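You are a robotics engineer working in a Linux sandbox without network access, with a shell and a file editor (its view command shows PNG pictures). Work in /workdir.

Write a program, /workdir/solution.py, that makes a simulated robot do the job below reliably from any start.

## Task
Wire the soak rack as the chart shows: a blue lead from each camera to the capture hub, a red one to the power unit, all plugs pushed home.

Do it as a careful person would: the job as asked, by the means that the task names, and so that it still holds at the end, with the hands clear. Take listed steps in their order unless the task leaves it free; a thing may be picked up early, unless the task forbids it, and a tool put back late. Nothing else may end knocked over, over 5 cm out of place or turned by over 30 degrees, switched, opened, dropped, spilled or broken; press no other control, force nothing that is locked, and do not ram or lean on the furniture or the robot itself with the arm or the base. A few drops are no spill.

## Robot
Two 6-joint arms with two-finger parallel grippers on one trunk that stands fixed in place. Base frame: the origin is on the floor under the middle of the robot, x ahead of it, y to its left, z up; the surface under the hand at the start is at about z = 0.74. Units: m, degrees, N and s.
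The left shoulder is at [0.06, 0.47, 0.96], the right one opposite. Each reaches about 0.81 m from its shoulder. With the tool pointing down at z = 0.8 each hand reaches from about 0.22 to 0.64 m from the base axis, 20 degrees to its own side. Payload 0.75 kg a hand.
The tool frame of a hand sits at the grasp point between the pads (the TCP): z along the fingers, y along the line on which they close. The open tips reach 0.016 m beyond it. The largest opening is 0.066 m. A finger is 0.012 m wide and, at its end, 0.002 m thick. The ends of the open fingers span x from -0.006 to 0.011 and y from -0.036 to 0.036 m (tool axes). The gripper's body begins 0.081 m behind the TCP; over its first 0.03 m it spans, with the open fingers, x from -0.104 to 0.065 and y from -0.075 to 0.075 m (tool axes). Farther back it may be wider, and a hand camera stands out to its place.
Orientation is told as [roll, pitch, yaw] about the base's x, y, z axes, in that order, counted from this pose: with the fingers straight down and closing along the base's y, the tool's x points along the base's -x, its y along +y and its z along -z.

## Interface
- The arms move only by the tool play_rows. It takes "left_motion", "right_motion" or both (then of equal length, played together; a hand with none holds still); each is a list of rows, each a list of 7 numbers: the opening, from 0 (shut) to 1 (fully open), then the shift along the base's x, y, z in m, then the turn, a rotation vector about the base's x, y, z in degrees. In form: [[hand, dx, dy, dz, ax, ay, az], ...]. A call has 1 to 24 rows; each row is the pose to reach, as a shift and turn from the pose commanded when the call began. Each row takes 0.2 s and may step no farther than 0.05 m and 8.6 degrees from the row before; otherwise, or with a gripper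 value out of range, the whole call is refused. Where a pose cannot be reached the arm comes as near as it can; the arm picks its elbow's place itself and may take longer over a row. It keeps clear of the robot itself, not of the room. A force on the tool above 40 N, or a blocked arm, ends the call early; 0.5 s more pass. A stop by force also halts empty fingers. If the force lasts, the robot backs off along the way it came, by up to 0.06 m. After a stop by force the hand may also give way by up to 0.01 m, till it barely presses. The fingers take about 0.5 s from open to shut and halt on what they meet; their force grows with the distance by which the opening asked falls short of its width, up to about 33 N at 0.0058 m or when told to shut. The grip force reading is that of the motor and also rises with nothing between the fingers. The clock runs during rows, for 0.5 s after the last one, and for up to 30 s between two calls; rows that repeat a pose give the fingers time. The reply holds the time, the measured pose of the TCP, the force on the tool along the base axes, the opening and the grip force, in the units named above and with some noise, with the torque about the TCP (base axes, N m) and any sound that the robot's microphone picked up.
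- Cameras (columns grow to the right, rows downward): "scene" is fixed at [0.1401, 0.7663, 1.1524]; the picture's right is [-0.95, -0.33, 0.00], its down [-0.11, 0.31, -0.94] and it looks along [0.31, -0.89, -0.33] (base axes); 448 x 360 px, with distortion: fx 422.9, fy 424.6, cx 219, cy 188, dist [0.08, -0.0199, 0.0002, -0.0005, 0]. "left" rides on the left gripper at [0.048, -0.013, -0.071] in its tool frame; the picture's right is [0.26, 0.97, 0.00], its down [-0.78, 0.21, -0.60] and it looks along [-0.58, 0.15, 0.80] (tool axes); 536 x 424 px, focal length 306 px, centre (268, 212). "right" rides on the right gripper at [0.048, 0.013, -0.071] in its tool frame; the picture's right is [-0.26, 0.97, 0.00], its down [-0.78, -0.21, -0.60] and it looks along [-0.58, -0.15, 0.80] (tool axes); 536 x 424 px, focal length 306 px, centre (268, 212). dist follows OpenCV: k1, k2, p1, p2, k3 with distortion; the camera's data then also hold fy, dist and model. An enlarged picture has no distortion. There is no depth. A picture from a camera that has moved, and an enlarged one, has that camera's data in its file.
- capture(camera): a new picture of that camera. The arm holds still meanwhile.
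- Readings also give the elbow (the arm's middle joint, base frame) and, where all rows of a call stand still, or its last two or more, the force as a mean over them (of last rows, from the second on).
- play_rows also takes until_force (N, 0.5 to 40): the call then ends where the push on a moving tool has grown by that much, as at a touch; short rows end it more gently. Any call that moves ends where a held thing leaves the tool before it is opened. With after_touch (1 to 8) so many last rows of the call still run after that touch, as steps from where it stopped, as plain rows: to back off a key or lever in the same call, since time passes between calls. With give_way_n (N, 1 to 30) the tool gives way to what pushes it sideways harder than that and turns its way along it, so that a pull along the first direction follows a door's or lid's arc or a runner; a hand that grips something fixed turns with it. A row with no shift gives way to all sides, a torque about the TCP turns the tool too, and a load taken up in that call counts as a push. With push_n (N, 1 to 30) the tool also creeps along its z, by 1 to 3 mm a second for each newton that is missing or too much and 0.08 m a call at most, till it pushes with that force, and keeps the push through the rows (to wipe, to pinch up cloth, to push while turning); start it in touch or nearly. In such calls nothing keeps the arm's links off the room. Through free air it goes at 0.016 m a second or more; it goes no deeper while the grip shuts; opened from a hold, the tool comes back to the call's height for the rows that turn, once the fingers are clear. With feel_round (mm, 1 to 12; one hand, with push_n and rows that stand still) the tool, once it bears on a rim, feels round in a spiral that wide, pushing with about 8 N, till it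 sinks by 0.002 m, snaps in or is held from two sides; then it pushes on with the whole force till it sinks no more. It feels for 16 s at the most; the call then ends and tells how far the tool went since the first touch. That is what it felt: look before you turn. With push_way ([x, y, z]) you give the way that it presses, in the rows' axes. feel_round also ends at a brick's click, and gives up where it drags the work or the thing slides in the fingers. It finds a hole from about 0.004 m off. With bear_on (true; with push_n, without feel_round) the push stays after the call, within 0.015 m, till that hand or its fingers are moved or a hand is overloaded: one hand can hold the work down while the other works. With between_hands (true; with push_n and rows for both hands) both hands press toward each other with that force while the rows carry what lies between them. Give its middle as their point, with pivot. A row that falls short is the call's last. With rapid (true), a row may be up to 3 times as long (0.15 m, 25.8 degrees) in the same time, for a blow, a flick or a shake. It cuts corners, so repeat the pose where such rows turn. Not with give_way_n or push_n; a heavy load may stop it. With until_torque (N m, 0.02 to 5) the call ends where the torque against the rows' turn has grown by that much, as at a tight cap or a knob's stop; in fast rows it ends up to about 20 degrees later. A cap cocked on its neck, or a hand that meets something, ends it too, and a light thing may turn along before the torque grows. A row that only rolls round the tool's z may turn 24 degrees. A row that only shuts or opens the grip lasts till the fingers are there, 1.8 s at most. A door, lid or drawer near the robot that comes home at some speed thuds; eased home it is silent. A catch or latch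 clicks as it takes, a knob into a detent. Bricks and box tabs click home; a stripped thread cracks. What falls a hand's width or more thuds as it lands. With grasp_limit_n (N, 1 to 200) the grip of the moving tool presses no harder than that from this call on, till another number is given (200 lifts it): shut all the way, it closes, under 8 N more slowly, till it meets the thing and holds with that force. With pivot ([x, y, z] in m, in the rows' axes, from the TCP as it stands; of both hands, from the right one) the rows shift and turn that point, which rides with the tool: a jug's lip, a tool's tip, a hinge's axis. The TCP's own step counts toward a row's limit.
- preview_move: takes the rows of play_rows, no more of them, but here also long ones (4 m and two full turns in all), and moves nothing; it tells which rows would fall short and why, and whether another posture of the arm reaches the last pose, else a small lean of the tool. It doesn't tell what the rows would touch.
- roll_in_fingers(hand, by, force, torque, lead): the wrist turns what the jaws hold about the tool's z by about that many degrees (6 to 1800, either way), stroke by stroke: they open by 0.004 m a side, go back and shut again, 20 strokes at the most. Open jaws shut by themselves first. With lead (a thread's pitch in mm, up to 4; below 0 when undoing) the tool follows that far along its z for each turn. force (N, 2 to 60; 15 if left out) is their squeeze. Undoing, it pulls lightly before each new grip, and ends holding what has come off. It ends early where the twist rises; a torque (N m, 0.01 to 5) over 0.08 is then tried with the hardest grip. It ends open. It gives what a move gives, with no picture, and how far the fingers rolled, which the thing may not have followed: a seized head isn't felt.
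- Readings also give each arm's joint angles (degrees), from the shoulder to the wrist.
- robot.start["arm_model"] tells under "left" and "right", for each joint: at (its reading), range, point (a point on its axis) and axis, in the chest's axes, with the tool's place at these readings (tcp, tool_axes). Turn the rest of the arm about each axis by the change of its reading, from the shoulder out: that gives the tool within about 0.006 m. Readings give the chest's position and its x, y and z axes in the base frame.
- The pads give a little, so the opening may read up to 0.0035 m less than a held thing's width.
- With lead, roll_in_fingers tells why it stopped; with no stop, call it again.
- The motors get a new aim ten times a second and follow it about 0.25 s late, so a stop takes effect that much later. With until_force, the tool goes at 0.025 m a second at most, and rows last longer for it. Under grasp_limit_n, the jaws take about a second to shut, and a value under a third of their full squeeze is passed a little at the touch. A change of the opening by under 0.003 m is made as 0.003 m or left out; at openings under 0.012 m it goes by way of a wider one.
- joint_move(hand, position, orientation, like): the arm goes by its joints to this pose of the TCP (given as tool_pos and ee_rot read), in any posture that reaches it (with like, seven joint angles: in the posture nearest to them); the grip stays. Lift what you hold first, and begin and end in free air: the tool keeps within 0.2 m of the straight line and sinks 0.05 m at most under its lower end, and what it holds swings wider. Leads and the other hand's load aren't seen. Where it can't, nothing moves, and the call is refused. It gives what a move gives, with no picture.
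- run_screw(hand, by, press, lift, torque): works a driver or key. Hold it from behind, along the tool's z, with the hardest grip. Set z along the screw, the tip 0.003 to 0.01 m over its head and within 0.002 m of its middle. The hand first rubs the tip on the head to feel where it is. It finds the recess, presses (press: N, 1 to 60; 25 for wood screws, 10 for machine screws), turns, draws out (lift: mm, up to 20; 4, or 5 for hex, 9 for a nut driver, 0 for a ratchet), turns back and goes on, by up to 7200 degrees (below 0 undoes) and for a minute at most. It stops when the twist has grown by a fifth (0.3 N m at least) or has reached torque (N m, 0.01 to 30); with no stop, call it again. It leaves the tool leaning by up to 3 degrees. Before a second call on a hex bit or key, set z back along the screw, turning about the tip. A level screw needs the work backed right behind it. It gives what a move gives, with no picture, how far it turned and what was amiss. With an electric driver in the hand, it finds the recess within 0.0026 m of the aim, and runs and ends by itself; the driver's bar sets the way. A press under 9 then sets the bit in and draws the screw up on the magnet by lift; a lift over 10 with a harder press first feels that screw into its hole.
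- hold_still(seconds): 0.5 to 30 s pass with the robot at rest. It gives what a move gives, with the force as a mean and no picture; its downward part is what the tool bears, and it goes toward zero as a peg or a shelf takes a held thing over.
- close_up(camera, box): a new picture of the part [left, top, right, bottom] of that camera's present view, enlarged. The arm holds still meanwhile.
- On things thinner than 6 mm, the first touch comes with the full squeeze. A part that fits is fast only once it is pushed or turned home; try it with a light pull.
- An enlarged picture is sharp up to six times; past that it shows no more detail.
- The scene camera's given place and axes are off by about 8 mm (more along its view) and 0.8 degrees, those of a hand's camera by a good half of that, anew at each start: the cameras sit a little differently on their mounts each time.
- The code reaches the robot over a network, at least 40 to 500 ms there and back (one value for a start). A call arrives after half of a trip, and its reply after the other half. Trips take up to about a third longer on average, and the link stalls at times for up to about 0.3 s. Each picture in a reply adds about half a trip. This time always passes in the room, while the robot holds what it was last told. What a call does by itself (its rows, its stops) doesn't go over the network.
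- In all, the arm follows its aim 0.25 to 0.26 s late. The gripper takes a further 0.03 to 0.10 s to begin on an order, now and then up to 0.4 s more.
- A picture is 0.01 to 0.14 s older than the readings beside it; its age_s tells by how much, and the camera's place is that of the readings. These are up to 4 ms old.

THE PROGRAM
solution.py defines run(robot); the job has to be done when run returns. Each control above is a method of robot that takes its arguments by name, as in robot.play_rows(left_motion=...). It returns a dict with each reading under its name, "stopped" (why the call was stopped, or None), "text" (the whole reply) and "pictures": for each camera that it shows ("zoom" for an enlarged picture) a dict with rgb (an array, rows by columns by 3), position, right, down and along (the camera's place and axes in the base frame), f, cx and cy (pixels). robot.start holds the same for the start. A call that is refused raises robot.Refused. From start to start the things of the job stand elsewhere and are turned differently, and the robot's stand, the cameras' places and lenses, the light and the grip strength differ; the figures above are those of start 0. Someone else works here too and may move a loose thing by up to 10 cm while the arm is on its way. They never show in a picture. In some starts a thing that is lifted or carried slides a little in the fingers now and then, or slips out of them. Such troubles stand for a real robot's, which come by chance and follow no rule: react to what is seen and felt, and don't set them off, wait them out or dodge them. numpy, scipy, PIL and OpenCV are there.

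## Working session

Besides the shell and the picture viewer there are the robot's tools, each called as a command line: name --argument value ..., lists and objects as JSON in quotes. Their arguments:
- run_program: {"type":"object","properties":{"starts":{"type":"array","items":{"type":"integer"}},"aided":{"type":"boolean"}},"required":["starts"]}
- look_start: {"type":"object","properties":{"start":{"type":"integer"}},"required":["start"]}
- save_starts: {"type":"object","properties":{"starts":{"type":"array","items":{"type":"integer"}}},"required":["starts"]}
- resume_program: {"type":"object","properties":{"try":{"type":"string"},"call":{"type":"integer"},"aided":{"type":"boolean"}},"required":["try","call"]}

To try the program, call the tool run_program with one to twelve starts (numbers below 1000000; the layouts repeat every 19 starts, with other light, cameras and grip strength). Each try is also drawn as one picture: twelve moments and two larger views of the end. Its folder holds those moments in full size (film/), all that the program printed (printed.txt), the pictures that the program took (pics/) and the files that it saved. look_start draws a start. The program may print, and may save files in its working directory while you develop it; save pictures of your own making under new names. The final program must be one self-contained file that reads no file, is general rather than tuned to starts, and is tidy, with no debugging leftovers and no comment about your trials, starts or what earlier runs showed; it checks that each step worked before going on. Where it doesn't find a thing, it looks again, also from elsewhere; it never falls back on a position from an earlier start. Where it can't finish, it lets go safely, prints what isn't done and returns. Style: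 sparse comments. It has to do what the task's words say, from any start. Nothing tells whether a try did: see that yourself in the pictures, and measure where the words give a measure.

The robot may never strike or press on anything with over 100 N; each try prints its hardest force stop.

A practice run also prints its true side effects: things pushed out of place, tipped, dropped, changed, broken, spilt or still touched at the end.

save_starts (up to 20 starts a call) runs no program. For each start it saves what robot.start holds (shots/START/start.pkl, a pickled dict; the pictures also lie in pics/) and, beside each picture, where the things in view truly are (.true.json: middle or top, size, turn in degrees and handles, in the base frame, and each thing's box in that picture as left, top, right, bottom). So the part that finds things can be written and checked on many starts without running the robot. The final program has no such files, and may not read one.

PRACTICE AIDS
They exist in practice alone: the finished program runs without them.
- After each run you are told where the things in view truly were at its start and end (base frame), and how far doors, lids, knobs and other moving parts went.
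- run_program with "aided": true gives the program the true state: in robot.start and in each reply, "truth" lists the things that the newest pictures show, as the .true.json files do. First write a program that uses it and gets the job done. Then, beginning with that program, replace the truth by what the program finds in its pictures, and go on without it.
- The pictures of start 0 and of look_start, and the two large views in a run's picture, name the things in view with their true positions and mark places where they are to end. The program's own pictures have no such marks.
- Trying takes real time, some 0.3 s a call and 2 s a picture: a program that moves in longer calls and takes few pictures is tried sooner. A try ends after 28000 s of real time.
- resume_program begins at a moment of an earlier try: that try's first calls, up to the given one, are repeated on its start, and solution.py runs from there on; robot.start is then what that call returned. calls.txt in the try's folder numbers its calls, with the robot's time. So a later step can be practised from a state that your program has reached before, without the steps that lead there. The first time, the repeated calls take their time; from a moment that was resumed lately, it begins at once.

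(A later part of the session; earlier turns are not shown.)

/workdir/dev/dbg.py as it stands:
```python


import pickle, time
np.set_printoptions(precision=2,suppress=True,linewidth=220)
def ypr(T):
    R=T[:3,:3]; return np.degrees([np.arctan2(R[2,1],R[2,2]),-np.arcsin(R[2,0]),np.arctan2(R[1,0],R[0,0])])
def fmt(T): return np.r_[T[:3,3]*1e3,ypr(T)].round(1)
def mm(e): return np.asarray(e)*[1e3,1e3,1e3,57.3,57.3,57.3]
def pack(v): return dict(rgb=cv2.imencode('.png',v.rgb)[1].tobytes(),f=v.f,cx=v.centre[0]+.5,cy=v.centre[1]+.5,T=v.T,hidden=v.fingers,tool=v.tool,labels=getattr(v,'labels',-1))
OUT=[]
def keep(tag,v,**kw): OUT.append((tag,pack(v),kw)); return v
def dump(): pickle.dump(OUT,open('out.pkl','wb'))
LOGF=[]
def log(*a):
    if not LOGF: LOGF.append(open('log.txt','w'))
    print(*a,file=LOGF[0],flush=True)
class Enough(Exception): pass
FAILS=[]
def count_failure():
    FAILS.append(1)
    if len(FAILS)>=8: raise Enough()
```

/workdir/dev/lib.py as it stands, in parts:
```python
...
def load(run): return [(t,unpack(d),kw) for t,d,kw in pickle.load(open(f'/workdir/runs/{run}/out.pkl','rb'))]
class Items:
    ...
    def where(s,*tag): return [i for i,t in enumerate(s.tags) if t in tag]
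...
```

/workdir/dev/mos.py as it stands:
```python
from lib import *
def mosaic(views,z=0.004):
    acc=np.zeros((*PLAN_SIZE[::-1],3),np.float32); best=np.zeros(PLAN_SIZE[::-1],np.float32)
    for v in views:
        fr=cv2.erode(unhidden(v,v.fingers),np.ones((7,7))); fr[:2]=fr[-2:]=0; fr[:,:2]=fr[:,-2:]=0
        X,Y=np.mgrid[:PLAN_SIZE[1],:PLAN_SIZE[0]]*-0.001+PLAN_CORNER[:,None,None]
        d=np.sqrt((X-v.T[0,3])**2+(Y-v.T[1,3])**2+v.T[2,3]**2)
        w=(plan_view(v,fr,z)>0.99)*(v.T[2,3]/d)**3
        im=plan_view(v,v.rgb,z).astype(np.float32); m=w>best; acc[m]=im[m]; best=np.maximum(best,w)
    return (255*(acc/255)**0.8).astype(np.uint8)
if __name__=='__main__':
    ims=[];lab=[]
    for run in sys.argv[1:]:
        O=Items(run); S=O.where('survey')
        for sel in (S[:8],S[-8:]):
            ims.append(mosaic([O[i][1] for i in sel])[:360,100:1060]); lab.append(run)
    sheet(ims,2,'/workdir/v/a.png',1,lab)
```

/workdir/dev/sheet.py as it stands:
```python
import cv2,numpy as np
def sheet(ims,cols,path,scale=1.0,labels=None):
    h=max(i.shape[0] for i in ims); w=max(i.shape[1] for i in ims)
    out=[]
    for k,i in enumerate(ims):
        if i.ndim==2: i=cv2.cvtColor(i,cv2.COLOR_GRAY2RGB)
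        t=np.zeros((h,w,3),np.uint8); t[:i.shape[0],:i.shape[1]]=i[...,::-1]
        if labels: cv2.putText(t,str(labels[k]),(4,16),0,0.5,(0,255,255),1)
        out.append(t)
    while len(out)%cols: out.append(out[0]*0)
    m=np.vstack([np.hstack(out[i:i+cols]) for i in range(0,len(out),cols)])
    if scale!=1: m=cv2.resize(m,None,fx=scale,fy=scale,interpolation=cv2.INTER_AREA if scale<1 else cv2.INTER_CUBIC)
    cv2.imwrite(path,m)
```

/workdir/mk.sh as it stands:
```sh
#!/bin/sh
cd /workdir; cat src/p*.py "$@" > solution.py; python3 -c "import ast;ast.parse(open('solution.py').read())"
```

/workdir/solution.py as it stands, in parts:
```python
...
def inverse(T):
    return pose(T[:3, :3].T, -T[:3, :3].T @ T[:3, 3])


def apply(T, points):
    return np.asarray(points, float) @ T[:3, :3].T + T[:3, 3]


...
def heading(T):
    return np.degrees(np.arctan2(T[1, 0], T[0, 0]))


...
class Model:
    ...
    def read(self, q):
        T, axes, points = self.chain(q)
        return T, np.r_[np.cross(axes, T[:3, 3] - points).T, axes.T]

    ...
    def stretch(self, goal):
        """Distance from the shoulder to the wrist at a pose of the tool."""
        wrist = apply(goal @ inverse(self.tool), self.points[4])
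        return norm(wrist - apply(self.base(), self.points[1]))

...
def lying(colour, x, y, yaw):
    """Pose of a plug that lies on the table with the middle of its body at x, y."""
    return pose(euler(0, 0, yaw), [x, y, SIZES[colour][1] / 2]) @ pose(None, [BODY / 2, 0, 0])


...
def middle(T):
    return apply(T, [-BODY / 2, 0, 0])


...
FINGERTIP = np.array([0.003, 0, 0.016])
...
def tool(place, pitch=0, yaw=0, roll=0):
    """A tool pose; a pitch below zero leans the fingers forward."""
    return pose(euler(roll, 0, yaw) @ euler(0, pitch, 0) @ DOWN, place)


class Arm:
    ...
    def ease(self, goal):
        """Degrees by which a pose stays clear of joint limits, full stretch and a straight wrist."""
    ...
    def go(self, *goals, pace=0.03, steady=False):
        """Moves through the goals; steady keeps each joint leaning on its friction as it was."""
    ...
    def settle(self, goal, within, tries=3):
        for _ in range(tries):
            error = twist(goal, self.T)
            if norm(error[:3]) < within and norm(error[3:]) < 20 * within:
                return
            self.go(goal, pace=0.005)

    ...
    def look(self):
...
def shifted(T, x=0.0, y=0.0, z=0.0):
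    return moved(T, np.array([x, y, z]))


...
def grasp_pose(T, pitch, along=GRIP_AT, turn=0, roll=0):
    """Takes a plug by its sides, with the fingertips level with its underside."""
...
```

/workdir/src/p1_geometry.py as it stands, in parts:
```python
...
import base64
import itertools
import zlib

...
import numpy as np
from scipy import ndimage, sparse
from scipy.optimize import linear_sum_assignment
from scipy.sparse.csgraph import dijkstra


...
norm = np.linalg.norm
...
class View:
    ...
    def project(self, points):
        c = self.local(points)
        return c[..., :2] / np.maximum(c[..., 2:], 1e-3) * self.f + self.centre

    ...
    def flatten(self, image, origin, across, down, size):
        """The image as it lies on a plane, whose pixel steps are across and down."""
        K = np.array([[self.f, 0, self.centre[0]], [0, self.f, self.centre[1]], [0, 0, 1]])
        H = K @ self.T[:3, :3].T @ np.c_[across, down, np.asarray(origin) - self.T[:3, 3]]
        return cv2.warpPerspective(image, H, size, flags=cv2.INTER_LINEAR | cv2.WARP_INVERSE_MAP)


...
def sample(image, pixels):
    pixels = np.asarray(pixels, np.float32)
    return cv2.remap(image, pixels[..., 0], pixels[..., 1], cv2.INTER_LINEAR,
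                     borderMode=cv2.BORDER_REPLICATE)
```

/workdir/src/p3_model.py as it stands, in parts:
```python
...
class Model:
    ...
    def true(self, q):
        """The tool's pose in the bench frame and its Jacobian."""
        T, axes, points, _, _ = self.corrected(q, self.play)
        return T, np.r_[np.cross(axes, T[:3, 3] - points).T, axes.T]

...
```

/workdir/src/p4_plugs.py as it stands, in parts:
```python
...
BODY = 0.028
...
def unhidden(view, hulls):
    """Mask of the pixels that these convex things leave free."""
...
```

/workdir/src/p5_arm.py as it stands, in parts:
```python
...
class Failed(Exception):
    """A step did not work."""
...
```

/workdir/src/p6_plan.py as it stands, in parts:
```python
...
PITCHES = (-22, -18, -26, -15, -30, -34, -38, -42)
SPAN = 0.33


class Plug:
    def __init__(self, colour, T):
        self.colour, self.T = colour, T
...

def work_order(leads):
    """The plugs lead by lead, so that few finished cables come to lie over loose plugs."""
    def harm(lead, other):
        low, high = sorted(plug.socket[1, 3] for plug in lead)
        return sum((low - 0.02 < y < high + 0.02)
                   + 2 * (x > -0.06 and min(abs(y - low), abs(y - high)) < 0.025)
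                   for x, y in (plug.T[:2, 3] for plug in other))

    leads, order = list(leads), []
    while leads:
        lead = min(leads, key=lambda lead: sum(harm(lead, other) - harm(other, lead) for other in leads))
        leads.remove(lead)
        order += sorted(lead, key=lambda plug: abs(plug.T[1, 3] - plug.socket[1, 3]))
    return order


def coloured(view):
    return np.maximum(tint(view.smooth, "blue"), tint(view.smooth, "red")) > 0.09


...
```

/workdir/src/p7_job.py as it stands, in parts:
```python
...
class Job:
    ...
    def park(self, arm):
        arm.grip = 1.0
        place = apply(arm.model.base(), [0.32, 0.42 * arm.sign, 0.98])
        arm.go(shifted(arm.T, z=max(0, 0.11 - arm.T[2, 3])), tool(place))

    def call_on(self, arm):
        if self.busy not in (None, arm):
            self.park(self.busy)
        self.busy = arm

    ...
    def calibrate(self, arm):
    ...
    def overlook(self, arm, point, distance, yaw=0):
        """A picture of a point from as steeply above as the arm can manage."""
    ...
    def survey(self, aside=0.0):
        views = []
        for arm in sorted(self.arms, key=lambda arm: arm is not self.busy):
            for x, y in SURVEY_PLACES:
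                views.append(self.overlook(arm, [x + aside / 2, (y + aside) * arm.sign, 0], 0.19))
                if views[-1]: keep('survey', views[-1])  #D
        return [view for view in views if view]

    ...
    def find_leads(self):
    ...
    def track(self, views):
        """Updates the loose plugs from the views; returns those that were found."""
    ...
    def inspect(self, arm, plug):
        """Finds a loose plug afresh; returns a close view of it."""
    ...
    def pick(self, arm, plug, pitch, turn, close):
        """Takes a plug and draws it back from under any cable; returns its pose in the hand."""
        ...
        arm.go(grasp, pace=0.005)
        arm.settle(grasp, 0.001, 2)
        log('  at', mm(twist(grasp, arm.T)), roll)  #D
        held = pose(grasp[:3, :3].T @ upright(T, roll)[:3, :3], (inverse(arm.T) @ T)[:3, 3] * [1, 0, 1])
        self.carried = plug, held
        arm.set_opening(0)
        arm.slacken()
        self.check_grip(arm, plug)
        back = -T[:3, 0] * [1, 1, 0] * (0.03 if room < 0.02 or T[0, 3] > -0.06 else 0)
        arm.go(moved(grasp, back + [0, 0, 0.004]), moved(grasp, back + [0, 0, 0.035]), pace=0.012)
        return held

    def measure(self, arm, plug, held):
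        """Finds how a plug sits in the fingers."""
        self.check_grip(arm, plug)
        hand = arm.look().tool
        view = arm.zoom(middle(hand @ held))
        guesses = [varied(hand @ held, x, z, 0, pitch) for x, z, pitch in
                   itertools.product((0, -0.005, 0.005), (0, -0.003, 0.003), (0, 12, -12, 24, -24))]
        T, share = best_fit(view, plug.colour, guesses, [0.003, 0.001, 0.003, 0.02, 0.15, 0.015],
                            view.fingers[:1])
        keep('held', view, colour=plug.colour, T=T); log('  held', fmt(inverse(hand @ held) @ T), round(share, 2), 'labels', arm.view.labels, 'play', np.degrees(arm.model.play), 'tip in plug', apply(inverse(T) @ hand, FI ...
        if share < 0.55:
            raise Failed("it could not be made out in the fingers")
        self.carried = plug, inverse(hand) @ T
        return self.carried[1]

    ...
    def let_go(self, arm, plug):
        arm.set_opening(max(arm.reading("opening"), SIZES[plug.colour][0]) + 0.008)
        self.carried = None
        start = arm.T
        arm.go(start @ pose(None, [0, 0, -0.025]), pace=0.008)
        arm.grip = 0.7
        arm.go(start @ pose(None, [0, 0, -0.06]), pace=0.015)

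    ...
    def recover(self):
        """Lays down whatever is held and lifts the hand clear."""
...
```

View /workdir/v/lay.png

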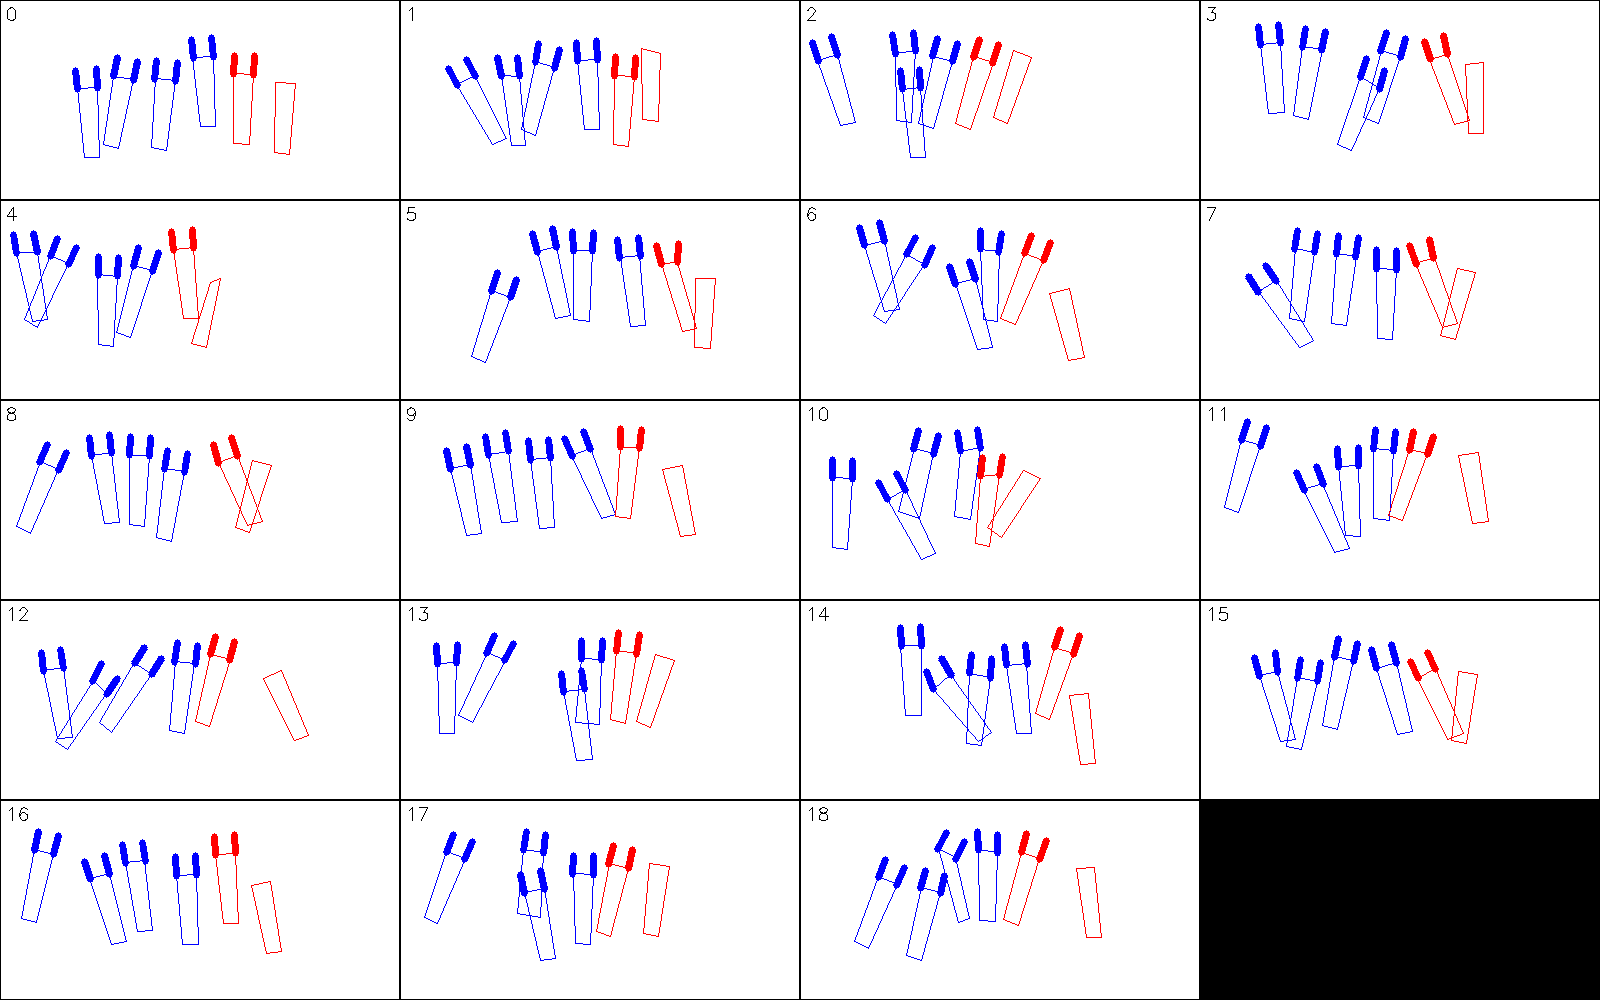

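```bash
cd /workdir && python - <<'E'
import re
s=open('src/p7_job.py').read()
old=s[s.index("        back = -T[:3, 0] * [1, 1, 0]"):s.index("    def measure")]
s=s.replace(old,"        return held\n\n")
open('src/p7_job.py','w').write(s)
E
cat > dev/x1.py <<'E'

def rear(job):
    for arm in sorted(job.arms, key=lambda arm: arm is not job.busy):
        for y, yaw in ((0.36,-75),(0.2,-75),(0.06,-75)):
            for pitch, yw in itertools.product((0,-10,-20),(yaw,-60,-45)):
                goal = tool([-0.22, y*arm.sign+0.1*arm.sign, 0.2], pitch, yw*arm.sign)
                if arm.ease(goal) > 3:
                    job.call_on(arm); arm.grip=1.0
                    arm.go(shifted(arm.T, z=max(0,0.1-arm.T[2,3])), goal); keep('survey', arm.look()); break

def run(robot):
    job = Job(robot)
    try:
        for arm in job.arms: job.park(arm)
        for arm in job.arms: job.calibrate(arm)
        leads = job.find_leads()
        rear(job)
        keep('mark', job.views[-1])
        job.plugs = sorted([p for c in leads for l in leads[c] for p in l], key=lambda p: -p.T[1,3])
        for k,p in enumerate(job.plugs): p.name=f'{p.colour}{k}'
        for plug in job.plugs:
            if plug.T[0,3] < -0.155: continue
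            log('==', plug.name, fmt(plug.T))
            try:
                arm = min(job.arms, key=lambda arm: arm.model.stretch(tool(middle(plug.T))))
                close = job.inspect(arm, plug)
                d = (plug.T[0,3]+0.165)/plug.T[0,0]
                m = middle(plug.T) - d*plug.T[:3,0]
                T = lying(plug.colour, m[0], m[1], heading(plug.T))
                pitch = next(p for p in (-20,-10,-30,0,-40) if arm.ease(grasp_pose(plug.T,p))>3 and arm.ease(grasp_pose(T,p))>3)
                held = job.pick(arm, plug, pitch, 0, close)
                goal = shifted(T @ inverse(held), z=0.001)
                goal = shifted(goal, z=max(0, 0.002 - apply(goal, FINGERTIP)[2]))
                h = 0.008 if plug.colour=='blue' else 0.03
                arm.go(shifted(arm.T, z=h), shifted(goal, z=h), pace=0.012)
                arm.go(goal, pace=0.005); arm.settle(goal, 0.0015, 2)
                plug.T = T
                job.let_go(arm, plug)
                v=job.overlook(arm, middle(T)-[0.02,0,0], 0.15); keep('after', v)
                job.track([v]); log('  after', fmt(inverse(T)@plug.T))
            except (Failed, StopIteration) as e:
                log('FAILED', e); job.recover()
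        job.survey(); rear(job)
    finally: dump()
E
./mk.sh dev/dbg.py dev/x1.py && python -c "import ast;ast.parse(open('solution.py').read())"
```

```text
(no output)
```

run_program --starts '[14,2,17]'

```text
start 14: the program ran to its end; ended at 716 s after 410 calls; force stops 0; side effects: none; picture: runs/014_start14/film.png
truly, at the start (base frame, m): data lead middle [0.379, 0.209, 0.742]; data plug middle [0.492, 0.236, 0.745], turned -88.0 degrees; data plug middle [0.493, 0.188, 0.745], turned -88.0 degrees; data lead middle [0.31, 0.084, 0.742]; data plug middle [0.388, 0.167, 0.745], turned -67.0 degrees; data plug middle [0.42, 0.128, 0.745], turned -59.0 degrees; data lead middle [0.309, 0.056, 0.745]; data plug middle [0.427, 0.07, 0.745], turned -96.0 degrees; data plug middle [0.417, 0.022, 0.745], turned -93.0 degrees; data lead middle [0.335, -0.049, 0.742]; data plug middle [0.446, -0.014, 0.745], turned -84.0 degrees; data plug middle [0.45, -0.062, 0.745], turned -84.0 degrees; power lead middle [0.373, -0.123, 0.742]; power plug middle [0.488, -0.136, 0.746], turned -108.0 degrees; power plug middle [0.473, -0.182, 0.746], turned -108.0 degrees; power lead middle [0.263, -0.199, 0.742]
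truly, at the end (base frame, m): data lead middle [0.245, 0.179, 0.741]; data plug middle [0.355, 0.232, 0.745], turned -72.0 degrees; data plug middle [0.356, 0.185, 0.745], turned -78.0 degrees; data lead middle [0.267, 0.057, 0.742]; data plug middle [0.357, 0.154, 0.745], turned -49.0 degrees; data plug middle [0.357, 0.092, 0.745], turned -48.0 degrees; data lead middle [0.242, 0.021, 0.742]; data plug middle [0.355, 0.059, 0.745], turned -84.0 degrees; data plug middle [0.354, 0.015, 0.745], turned -84.0 degrees; data lead middle [0.243, -0.068, 0.741]; data plug middle [0.356, -0.025, 0.745], turned -78.0 degrees; data plug middle [0.354, -0.066, 0.745], turned -80.0 degrees; power lead middle [0.245, -0.125, 0.74]; power plug middle [0.36, -0.091, 0.746], turned -85.0 degrees; power plug middle [0.356, -0.143, 0.746], turned -93.0 degrees; power lead middle [0.251, -0.198, 0.741]

start 2: the program ran to its end; ended at 636 s after 388 calls; force stops 0; side effects: none; picture: runs/014_start2/film.png
truly, at the start (base frame, m): data lead middle [0.354, 0.384, 0.742]; data plug middle [0.456, 0.44, 0.745], turned -73.0 degrees; data plug middle [0.47, 0.394, 0.745], turned -73.0 degrees; data lead middle [0.277, 0.203, 0.742]; data plug middle [0.389, 0.235, 0.745], turned -85.0 degrees; data plug middle [0.392, 0.19, 0.746], turned -87.0 degrees; data lead middle [0.364, 0.226, 0.743]; data plug middle [0.474, 0.252, 0.745], turned -83.0 degrees; data plug middle [0.48, 0.204, 0.745], turned -83.0 degrees; data lead middle [0.351, 0.159, 0.743]; data plug middle [0.467, 0.154, 0.745], turned -105.0 degrees; data plug middle [0.455, 0.107, 0.745], turned -105.0 degrees; power lead middle [0.349, 0.067, 0.742]; power plug middle [0.465, 0.056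, 0.746], turned -108.0 degrees; power plug middle [0.451, 0.01, 0.746], turned -108.0 degrees; power lead middle [0.363, -0.023, 0.742]
truly, at the end (base frame, m): data lead middle [0.253, 0.332, 0.741]; data plug middle [0.354, 0.408, 0.745], turned -58.0 degrees; data plug middle [0.355, 0.358, 0.745], turned -63.0 degrees; data lead middle [0.218, 0.187, 0.737]; data plug middle [0.32, 0.223, 0.745], turned -97.0 degrees; data plug middle [0.337, 0.173, 0.745], turned -74.0 degrees; data lead middle [0.243, 0.202, 0.74]; data plug middle [0.352, 0.24, 0.745], turned -83.0 degrees; data plug middle [0.357, 0.2, 0.745], turned -76.0 degrees; data lead middle [0.243, 0.141, 0.741]; data plug middle [0.357, 0.15, 0.745], turned -102.0 degrees; data plug middle [0.355, 0.124, 0.745], turned -96.0 degrees; power lead middle [0.245, 0.055, 0.741]; power plug middle [0.36, 0.095, 0.746], turned -75.0 degrees; power plug middle [0.355, 0.035, 0.746], turned -92.0 degrees; power lead middle [0.245, -0.032, 0.741]

start 17: the program ran to its end; ended at 661 s after 409 calls; force stops 0; side effects: none; picture: runs/014_start17/film.png
truly, at the start (base frame, m): data lead middle [0.362, 0.377, 0.742]; data plug middle [0.477, 0.357, 0.745], turned -112.0 degrees; data plug middle [0.459, 0.313, 0.745], turned -112.0 degrees; data lead middle [0.273, 0.139, 0.742]; data plug middle [0.38, 0.184, 0.745], turned -79.0 degrees; data plug middle [0.389, 0.137, 0.745], turned -79.0 degrees; data lead middle [0.368, 0.164, 0.743]; data plug middle [0.483, 0.179, 0.745], turned -98.0 degrees; data plug middle [0.476, 0.132, 0.745], turned -98.0 degrees; data lead middle [0.31, 0.041, 0.742]; data plug middle [0.425, 0.064, 0.745], turned -91.0 degrees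; data plug middle [0.424, 0.016, 0.745], turned -91.0 degrees; power lead middle [0.333, -0.024, 0.742]; power plug middle [0.45, -0.026, 0.746], turned -103.0 degrees; power plug middle [0.439, -0.073, 0.746], turned -103.0 degrees; power lead middle [0.333, -0.13, 0.742]
truly, at the end (base frame, m): data lead middle [0.245, 0.373, 0.741]; data plug middle [0.359, 0.407, 0.745], turned -80.0 degrees; data plug middle [0.356, 0.349, 0.745], turned -100.0 degrees; data lead middle [0.213, 0.13, 0.736]; data plug middle [0.316, 0.183, 0.745], turned -71.0 degrees; data plug middle [0.318, 0.165, 0.745], turned -64.0 degrees; data lead middle [0.248, 0.147, 0.741]; data plug middle [0.355, 0.203, 0.745], turned -78.0 degrees; data plug middle [0.354, 0.151, 0.745], turned -91.0 degrees; data lead middle [0.241, 0.043, 0.74]; data plug middle [0.355, 0.066, 0.745], turned -95.0 degrees; data plug middle [0.355, 0.022, 0.745], turned -92.0 degrees; power lead middle [0.243, -0.047, 0.741]; power plug middle [0.357, -0.005, 0.746], turned -79.0 degrees; power plug middle [0.355, -0.062, 0.746], turned -90.0 degrees; power lead middle [0.244, -0.154, 0.741]
```

```bash
cd /workdir && cat > dev/mos2.py <<'E'
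from mos import *
ims=[];lab=[]
for run in sys.argv[1:]:
    O=Items(run); S=O.where('survey'); m=O.where('mark')[0]
    for sel in ([i for i in S if i<m],[i for i in S if i>m]):
        ims.append(mosaic([O[i][1] for i in sel])[:430,100:1060]); lab.append(run)
sheet(ims,2,'/workdir/v/a.png',1,lab)
E
python dev/mos2.py 014_start14 014_start2 014_start17; grep -h "==\|FAIL\|after\|grip" runs/014_start2/log.txt
```

```text
== blue0 [-63.1 353.5   4.7   1.    0.7  16.8]
  grip -14 30 21.5
  after [-1.7  0.1 -0.6  0.5 -0.2 -0.2]
== blue1 [-48.8 306.9   4.5  -1.5   0.7  15.8]
  grip -14 30 21.5
  after [ 0.2  2.  -0.4 -2.  -0.2  8.9]
== blue2 [-44.2 163.3   5.    0.    0.    7.4]
  grip -14 30 21.6
  after [-34.3 -11.4  -0.8  -0.7  -0.2 -17.3]
== blue4 [-40.5 114.3   4.7  -1.6   0.3   1.4]
  grip -14 30 21.6
  after [ 3.4  3.7 -0.6 -0.  -0.1 11.3]
== blue5 [-129.2  145.9    4.7   -0.1    0.5    4.6]
  grip -14 30 12.5
  after [-1.3  1.4 -0.6  0.5 -0.3  3.8]
== blue6 [-69.1  61.6   4.5  -2.    0.7  -0.1]
  grip -14 30 17.8
  after [  2.6  -2.9  -0.5   3.   -0.  -11.4]
== blue7 [-68.1  15.6   4.6   0.5   0.6  -9.3]
  grip -14 30 21.6
  after [ 1.5  0.6 -0.4  2.7 -0.1  3.3]
== red8 [-53.3 -38.6   5.5   0.    0.8 -17.3]
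  grip -14 26 18.4
  after [-0.2  2.4 -0.4  0.3  0.  -0.9]
== red9 [-68.  -84.7   4.9   0.4   0.5 -17.8]
  grip -14 26 18.0
  after [ 1.5  1.4 -0.4  0.1  0.2 13.9]
== red10 [ -39.4 -132.5    5.5   -0.     0.7  -18.7]
  grip -14 26 17.8
  after [ 0.5  5.  -0.5 -0.1  0.2  2.4]
== red11 [ -55.9 -177.2    5.5   -0.     0.8  -15.8]
  grip -14 26 18.9
  after [ 0.8  5.8 -0.4  0.5  0.2 15.1]
== red12 [ -91.6 -216.5    5.5   -0.3    0.5   10.8]
  grip -14 26 21.2
  after [ 0.8 -0.1 -0.4 -0.1  0.2 -7. ]
== red13 [ -83.8 -264.8    5.5    0.1    0.8    5.7]
  grip -14 26 21.2
  after [ 0.5  0.9 -0.4  0.1  0.2  4. ]
== red14 [ -80.9 -342.4    5.5   -0.1    0.7  -18.1]
  grip -14 26 21.1
  after [  3.   -6.2  -0.5   0.    0.3 -25.7]
== red15 [ -82.1 -389.6    5.5   -0.1    0.8  -22.4]
  grip -14 26 21.1
  after [ 0.7  1.1 -0.5  0.2  0.2  5.2]
```

View /workdir/v/a.png

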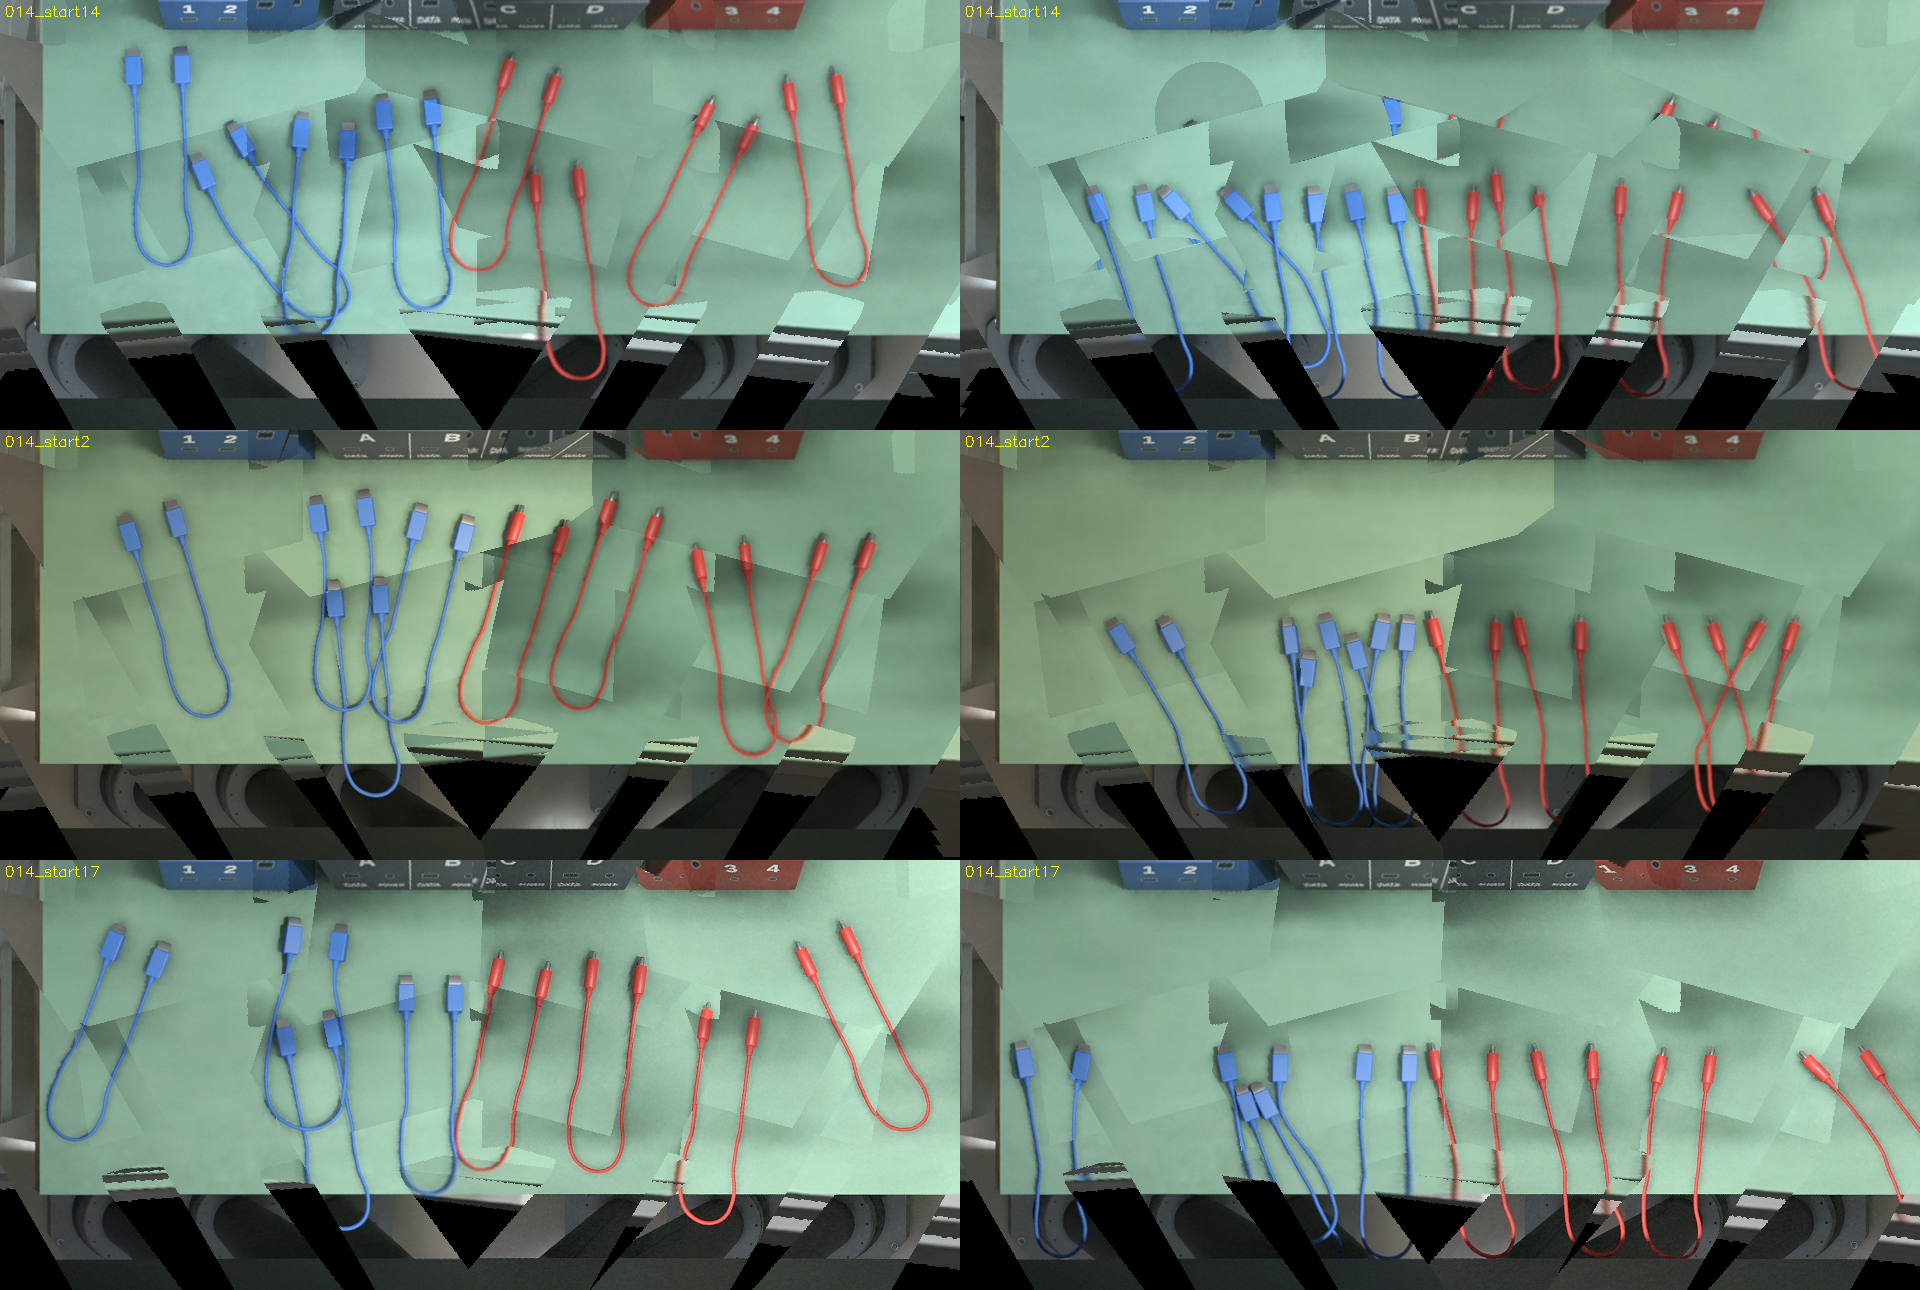

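```bash
cd /workdir && python - <<'E'
import json,glob
for s in range(19):
    d=json.load(open(f'shots/{s}/pics/000_scene.true.json'))['things']
    print(s,' | '.join(f"{t['name'][0]} {t['centre'][0]:.3f} {t['centre'][1]:+.3f} z{(t['centre'][2]-.74)*1e3:.0f} t{(t['top_z']-.74)*1e3:.0f}" for t in d if 'lead' in t['name']))
E
cat > dev/cr.py <<'E'
from lib import *
ims=[];lab=[]
for run,pts in (('014_start14',[(-0.2,0.18),(-0.27,0.16),(-0.2,0.03)]),('014_start2',[(-0.24,0.12),(-0.25,-0.29),(-0.14,0.12)]),('014_start17',[(-0.22,0.16),(-0.14,0.16),(-0.24,0.02)])):
    O=Items(run); m=O.where('mark')[0]; V=[O[i][1] for i in O.where('survey') if i<m]
    for x,y in pts:
        best=None
        for v in V:
            P=np.array([[x+a,y+b,0.004] for a in(-.04,0,.04) for b in (-.04,0,.04)])
            ok=sample(np.pad(unhidden(v,v.fingers),1),v.project(P)[None]+1).mean()
            sc=ok*3-norm(v.T[:3,3]-P[4])
            if best is None or sc>best[0]: best=(sc,v)
        v=best[1]
        ims.append(v.flatten(v.rgb,[x+.06,y+.06,.004],[0,-.0003,0],[-.0003,0,0],(400,400))); lab.append(run)
sheet(ims,3,'/workdir/v/a.png',1,lab)
E
python dev/cr.py
```

```text
0 d 0.278 +0.262 z2 t5 | d 0.304 +0.198 z3 t5 | d 0.298 +0.092 z2 t5 | d 0.352 -0.014 z2 t5 | p 0.311 -0.100 z2 t6 | p 0.289 -0.199 z2 t6
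1 d 0.308 +0.276 z2 t5 | d 0.307 +0.203 z4 t7 | d 0.336 +0.153 z3 t5 | d 0.345 +0.025 z2 t5 | p 0.307 -0.053 z2 t6 | p 0.366 -0.118 z2 t6
2 d 0.354 +0.384 z2 t5 | d 0.277 +0.203 z2 t7 | d 0.364 +0.226 z3 t6 | d 0.351 +0.159 z3 t6 | p 0.349 +0.067 z2 t6 | p 0.363 -0.023 z2 t6
3 d 0.384 +0.301 z2 t5 | d 0.374 +0.225 z2 t5 | d 0.297 +0.104 z3 t5 | d 0.364 +0.049 z2 t5 | p 0.357 -0.121 z3 t7 | p 0.336 -0.178 z3 t6
4 d 0.365 +0.395 z4 t7 | d 0.353 +0.372 z3 t6 | d 0.308 +0.222 z3 t6 | d 0.329 +0.162 z3 t6 | p 0.371 +0.030 z2 t6 | p 0.302 -0.019 z5 t10
5 d 0.269 +0.266 z2 t5 | d 0.372 +0.105 z3 t6 | d 0.367 +0.044 z2 t5 | d 0.352 -0.082 z2 t5 | p 0.341 -0.189 z2 t6 | p 0.301 -0.247 z3 t6
6 d 0.388 +0.276 z4 t6 | d 0.359 +0.248 z2 t5 | d 0.297 +0.057 z3 t6 | d 0.367 +0.025 z4 t7 | p 0.360 -0.046 z5 t14 | p 0.273 -0.163 z2 t6
7 d 0.297 +0.265 z3 t6 | d 0.368 +0.238 z3 t6 | d 0.357 +0.139 z2 t5 | d 0.323 +0.035 z2 t5 | p 0.350 -0.091 z2 t6 | p 0.324 -0.134 z3 t6
8 d 0.338 +0.394 z2 t5 | d 0.360 +0.221 z2 t5 | d 0.355 +0.148 z2 t5 | d 0.321 +0.075 z2 t5 | p 0.353 -0.101 z2 t6 | p 0.342 -0.121 z5 t7
9 d 0.331 +0.314 z2 t5 | d 0.363 +0.228 z2 t5 | d 0.349 +0.134 z2 t5 | d 0.370 +0.009 z3 t7 | p 0.374 -0.062 z3 t6 | p 0.329 -0.192 z2 t6
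10 d 0.301 +0.379 z2 t5 | d 0.273 +0.205 z2 t5 | d 0.370 +0.202 z5 t12 | d 0.371 +0.079 z2 t5 | p 0.309 +0.034 z2 t6 | p 0.325 -0.026 z4 t7
11 d 0.390 +0.381 z2 t5 | d 0.288 +0.169 z3 t7 | d 0.330 +0.117 z3 t6 | d 0.370 +0.042 z3 t6 | p 0.369 -0.014 z3 t6 | p 0.361 -0.178 z2 t6
12 d 0.324 +0.334 z3 t6 | d 0.296 +0.289 z3 t5 | d 0.339 +0.186 z2 t5 | d 0.339 +0.047 z2 t5 | p 0.355 -0.024 z2 t6 | p 0.319 -0.210 z2 t6
13 d 0.336 +0.365 z2 t5 | d 0.363 +0.289 z2 t5 | d 0.273 +0.048 z2 t5 | d 0.349 +0.026 z3 t5 | p 0.364 -0.051 z2 t6 | p 0.355 -0.125 z2 t6
14 d 0.379 +0.209 z2 t5 | d 0.310 +0.084 z2 t5 | d 0.309 +0.056 z5 t6 | d 0.335 -0.049 z2 t5 | p 0.373 -0.123 z2 t6 | p 0.263 -0.199 z2 t6
15 d 0.316 +0.289 z2 t5 | d 0.300 +0.239 z3 t6 | d 0.349 +0.153 z2 t5 | d 0.335 +0.008 z2 t5 | p 0.320 -0.101 z2 t6 | p 0.315 -0.149 z4 t6
16 d 0.366 +0.392 z2 t5 | d 0.309 +0.214 z2 t5 | d 0.341 +0.143 z2 t5 | d 0.309 +0.027 z2 t5 | p 0.359 -0.067 z2 t6 | p 0.289 -0.162 z2 t6
17 d 0.362 +0.377 z2 t5 | d 0.273 +0.139 z2 t5 | d 0.368 +0.164 z3 t6 | d 0.310 +0.041 z2 t5 | p 0.333 -0.024 z2 t6 | p 0.333 -0.130 z2 t6
18 d 0.303 +0.303 z2 t5 | d 0.275 +0.188 z2 t5 | d 0.367 +0.110 z2 t5 | d 0.365 +0.029 z2 t5 | p 0.360 -0.047 z2 t6 | p 0.325 -0.213 z2 t6
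```

View /workdir/v/a.png

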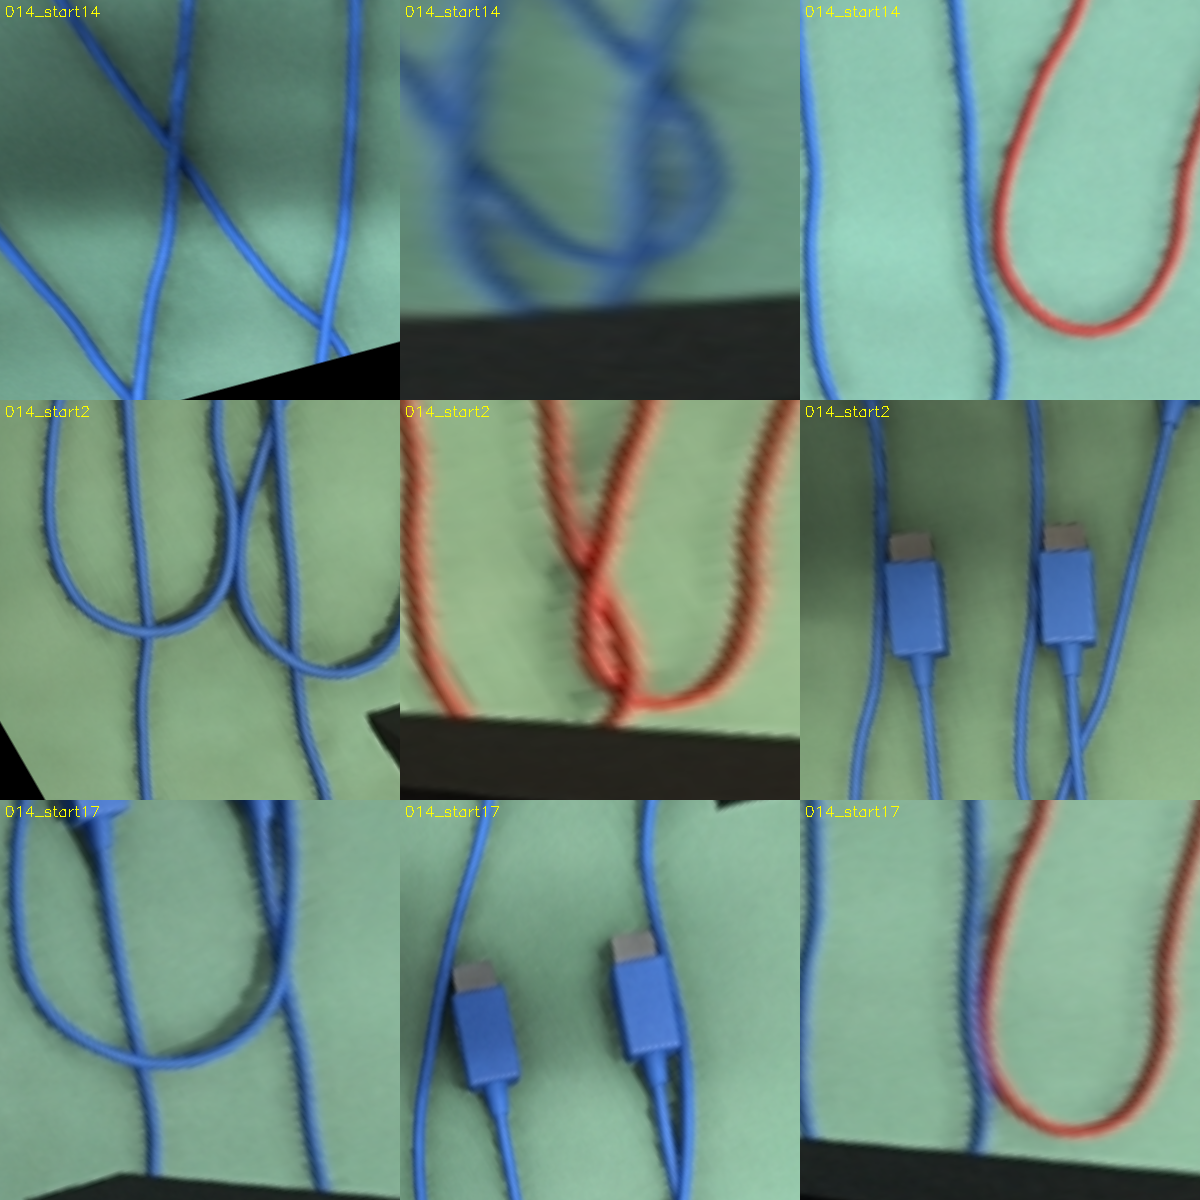

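```bash
cd /workdir && python - <<'E'
s=open('src/p6_plan.py').read()
a=s.index("def work_order"); b=s.index("def coloured")
s=s[:a]+'''def work_order(leads, middle_y):
    """The plugs lead by lead: inner leads first, but last those whose slack will loop far back."""
    def rank(lead):
        span = abs(lead[0].socket[1, 3] - lead[1].socket[1, 3])
        return span < 0.2, abs(lane_of(lead) - middle_y)

    return [plug for lead in sorted(leads, key=rank)
            for plug in sorted(lead, key=lambda plug: abs(plug.T[1, 3] - plug.socket[1, 3]))]


def lane_of(lead):
    return np.mean([apply(plug.T, [-0.05, 0, 0])[1] for plug in lead])


def out_of_the_way(plug):
    """Whether a plug lies where no finished cable will come."""
    return plug.T[0, 3] < ROW_X + 0.03 or abs(plug.T[1, 3]) > 0.325


def squeeze(poses, others):
    """How far plugs at the other poses, with their cables, reach into these plugs' finger room."""
    def axis(T, end):
        return T[:2, 3] + np.arange(0, end, -0.01)[:, None] * T[:2, 0]

    return sum(max(0, 0.024 - norm(axis(T, -BODY)[:, None] - axis(other, -0.2), axis=2).min())
               for T in poses for other in others) / 0.024


def lane_poses(lead, y):
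    side = np.sign(lead[0].T[1, 3] - lead[1].T[1, 3])
    return [lying(plug.colour, ROW_X, y + aside * side, 0) for plug, aside in zip(lead, (0.023, -0.023))]


def share_lanes(costs):
    """The lane for each lead, a lane's width apart, at the least cost in all."""
    @functools.cache
    def fill(rest, first):
        if not rest or first >= len(LANES):
            return 1e6 * len(rest), ()
        options = [fill(rest, first + 1)]
        for k in rest:
            cost, lanes = fill(rest - {k}, first + LANE_STEP)
            options.append((cost + costs[k][first], ((k, first), *lanes)))
        return min(options)

    return fill(frozenset(range(len(costs))), 0)[1]


def plan_tidying(leads, done):
    """The next lead to draw back into a lane of its own, as its plugs and their new poses."""
    poses = [[plug.T for plug in lead] for lead in leads]
    blocks = np.array([[squeeze(b, a) * (a is not b) for b in poses] for a in poses])
    costs = []
    for k, lead in enumerate(leads):
        way = np.abs(LANES - lane_of(lead))
        hemmed = [T for j in np.flatnonzero(blocks[k] > 0.25) for T in poses[j]]
        costs.append(1 + (way / 0.05) ** 2 + [10 * squeeze(hemmed, lane_poses(lead, y)) for y in LANES])
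        if done.count(lead) > 1:
            costs[k] = 100 * (way > 0.02) * costs[k]
        elif all(map(out_of_the_way, lead)) and not hemmed:
            costs[k] *= way > 0.016
    moves = []
    for k, lane in share_lanes(costs):
        if costs[k][lane] > 0 and done.count(leads[k]) < 2:
            goals = lane_poses(leads[k], LANES[lane])
            others = [T for other in poses if other is not poses[k] for T in other]
            trouble = 2 * blocks[:, k].sum() + squeeze(goals, others) + squeeze(others, goals)
            moves.append((round(trouble, 1), 2 * done.count(leads[k]) - LANES[lane], k, goals))
    if not moves:
        return None, []
    _, _, k, goals = min(moves)
    inward = np.sign(np.mean([T[1, 3] for T in goals]) - np.mean([T[1, 3] for T in poses[k]]))
    return leads[k], sorted(zip(leads[k], goals), key=lambda move: -inward * move[1][1, 3])


def plan_shift(arms, plug, T):
    """The arm and pitch that take a plug from where it lies to another pose on the table."""
    for margin, pitch, arm in itertools.product((8, 3), (-20, -10, -30, 0, -40), arms):
        if min(arm.ease(grasp_pose(plug.T, pitch)), arm.ease(grasp_pose(T, pitch))) > margin:
            return arm, pitch
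    raise Failed("it lies out of reach")


'''+s[b:]
s=s.replace("SPAN = 0.33\n","""SPAN = 0.33
ROW_X = -0.184  # where plugs wait, behind the bows of the finished cables
LANES = np.arange(-0.40, 0.401, 0.01)
LANE_STEP = 9
""")
open('src/p6_plan.py','w').write(s)
s=open('src/p1_geometry.py').read()
s=s.replace("import itertools\n","import functools\nimport itertools\n").replace("from scipy import ndimage, sparse\n","").replace("from scipy.sparse.csgraph import dijkstra\n","")
open('src/p1_geometry.py','w').write(s)
E
grep -n "ndimage\|sparse\|dijkstra" src/*.py
cat > dev/t20.py <<'E'
from lib import *
import json
tiles=[]
rng=np.random.default_rng(0)
def layout(s):
    d=[t for t in json.load(open(f'/workdir/shots/{s}/pics/000_scene.true.json'))['things'] if t['name']=='data plug']
    P=np.array([[t['centre'][0],t['centre'][1],t['yaw']+90] for t in d]); P[:,0]-=0.525; P[:,1]-=P[:,1].mean()-0.195
    return P
for s in range(19):
    B=layout(s); R=layout((s+7)%19)*[1,-1,-1]
    plugs=[Plug('blue',lying('blue',*p)) for p in B]+[Plug('red',lying('red',*p)) for p in R]
    leads=[(plugs[i],plugs[i+1]) for i in range(0,16,2)]
    im=np.full((170,480,3),255,np.uint8)
    def px(p): return (int(240-p[1]*480),int((-p[0])*480))
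    def show(th,g):
        for p in plugs:
            col=(g,g,255) if p.colour=='blue' else (255,g,g)
            cv2.line(im,px(apply(p.T,[0,0,0])),px(apply(p.T,[-.028,0,0])),col,th); cv2.line(im,px(apply(p.T,[0,0,0])),px(apply(p.T,[-.19,0,0])),col,1)
    show(5,190); done=[]; t=time.time()
    while True:
        lead,moves=plan_tidying(leads,done)
        if not lead: break
        done.append(lead); a=px(middle(lead[0].T)/2+middle(lead[1].T)/2)
        for p,T in moves: p.T=T
        cv2.arrowedLine(im,a,px(middle(lead[0].T)/2+middle(lead[1].T)/2),(0,0,0),1); cv2.putText(im,str(len(done)),a,0,0.5,(0,120,0),1)
    show(5,0); tiles.append(im); print(s,len(done),round(time.time()-t,1))
sheet(tiles,4,'/workdir/v/a.png',1,[str(s) for s in range(19)])
E
python dev/t20.py | tr '\n' ';'
```

```text
0 8 0.9;1 7 1.0;2 7 1.0;3 6 0.7;4 7 1.0;5 7 1.0;6 7 1.1;7 8 1.1;8 8 1.2;9 7 0.9;10 6 0.9;11 7 1.0;12 7 0.9;13 7 1.0;14 7 1.1;15 7 0.9;16 7 0.8;17 7 0.8;18 8 1.0;
```

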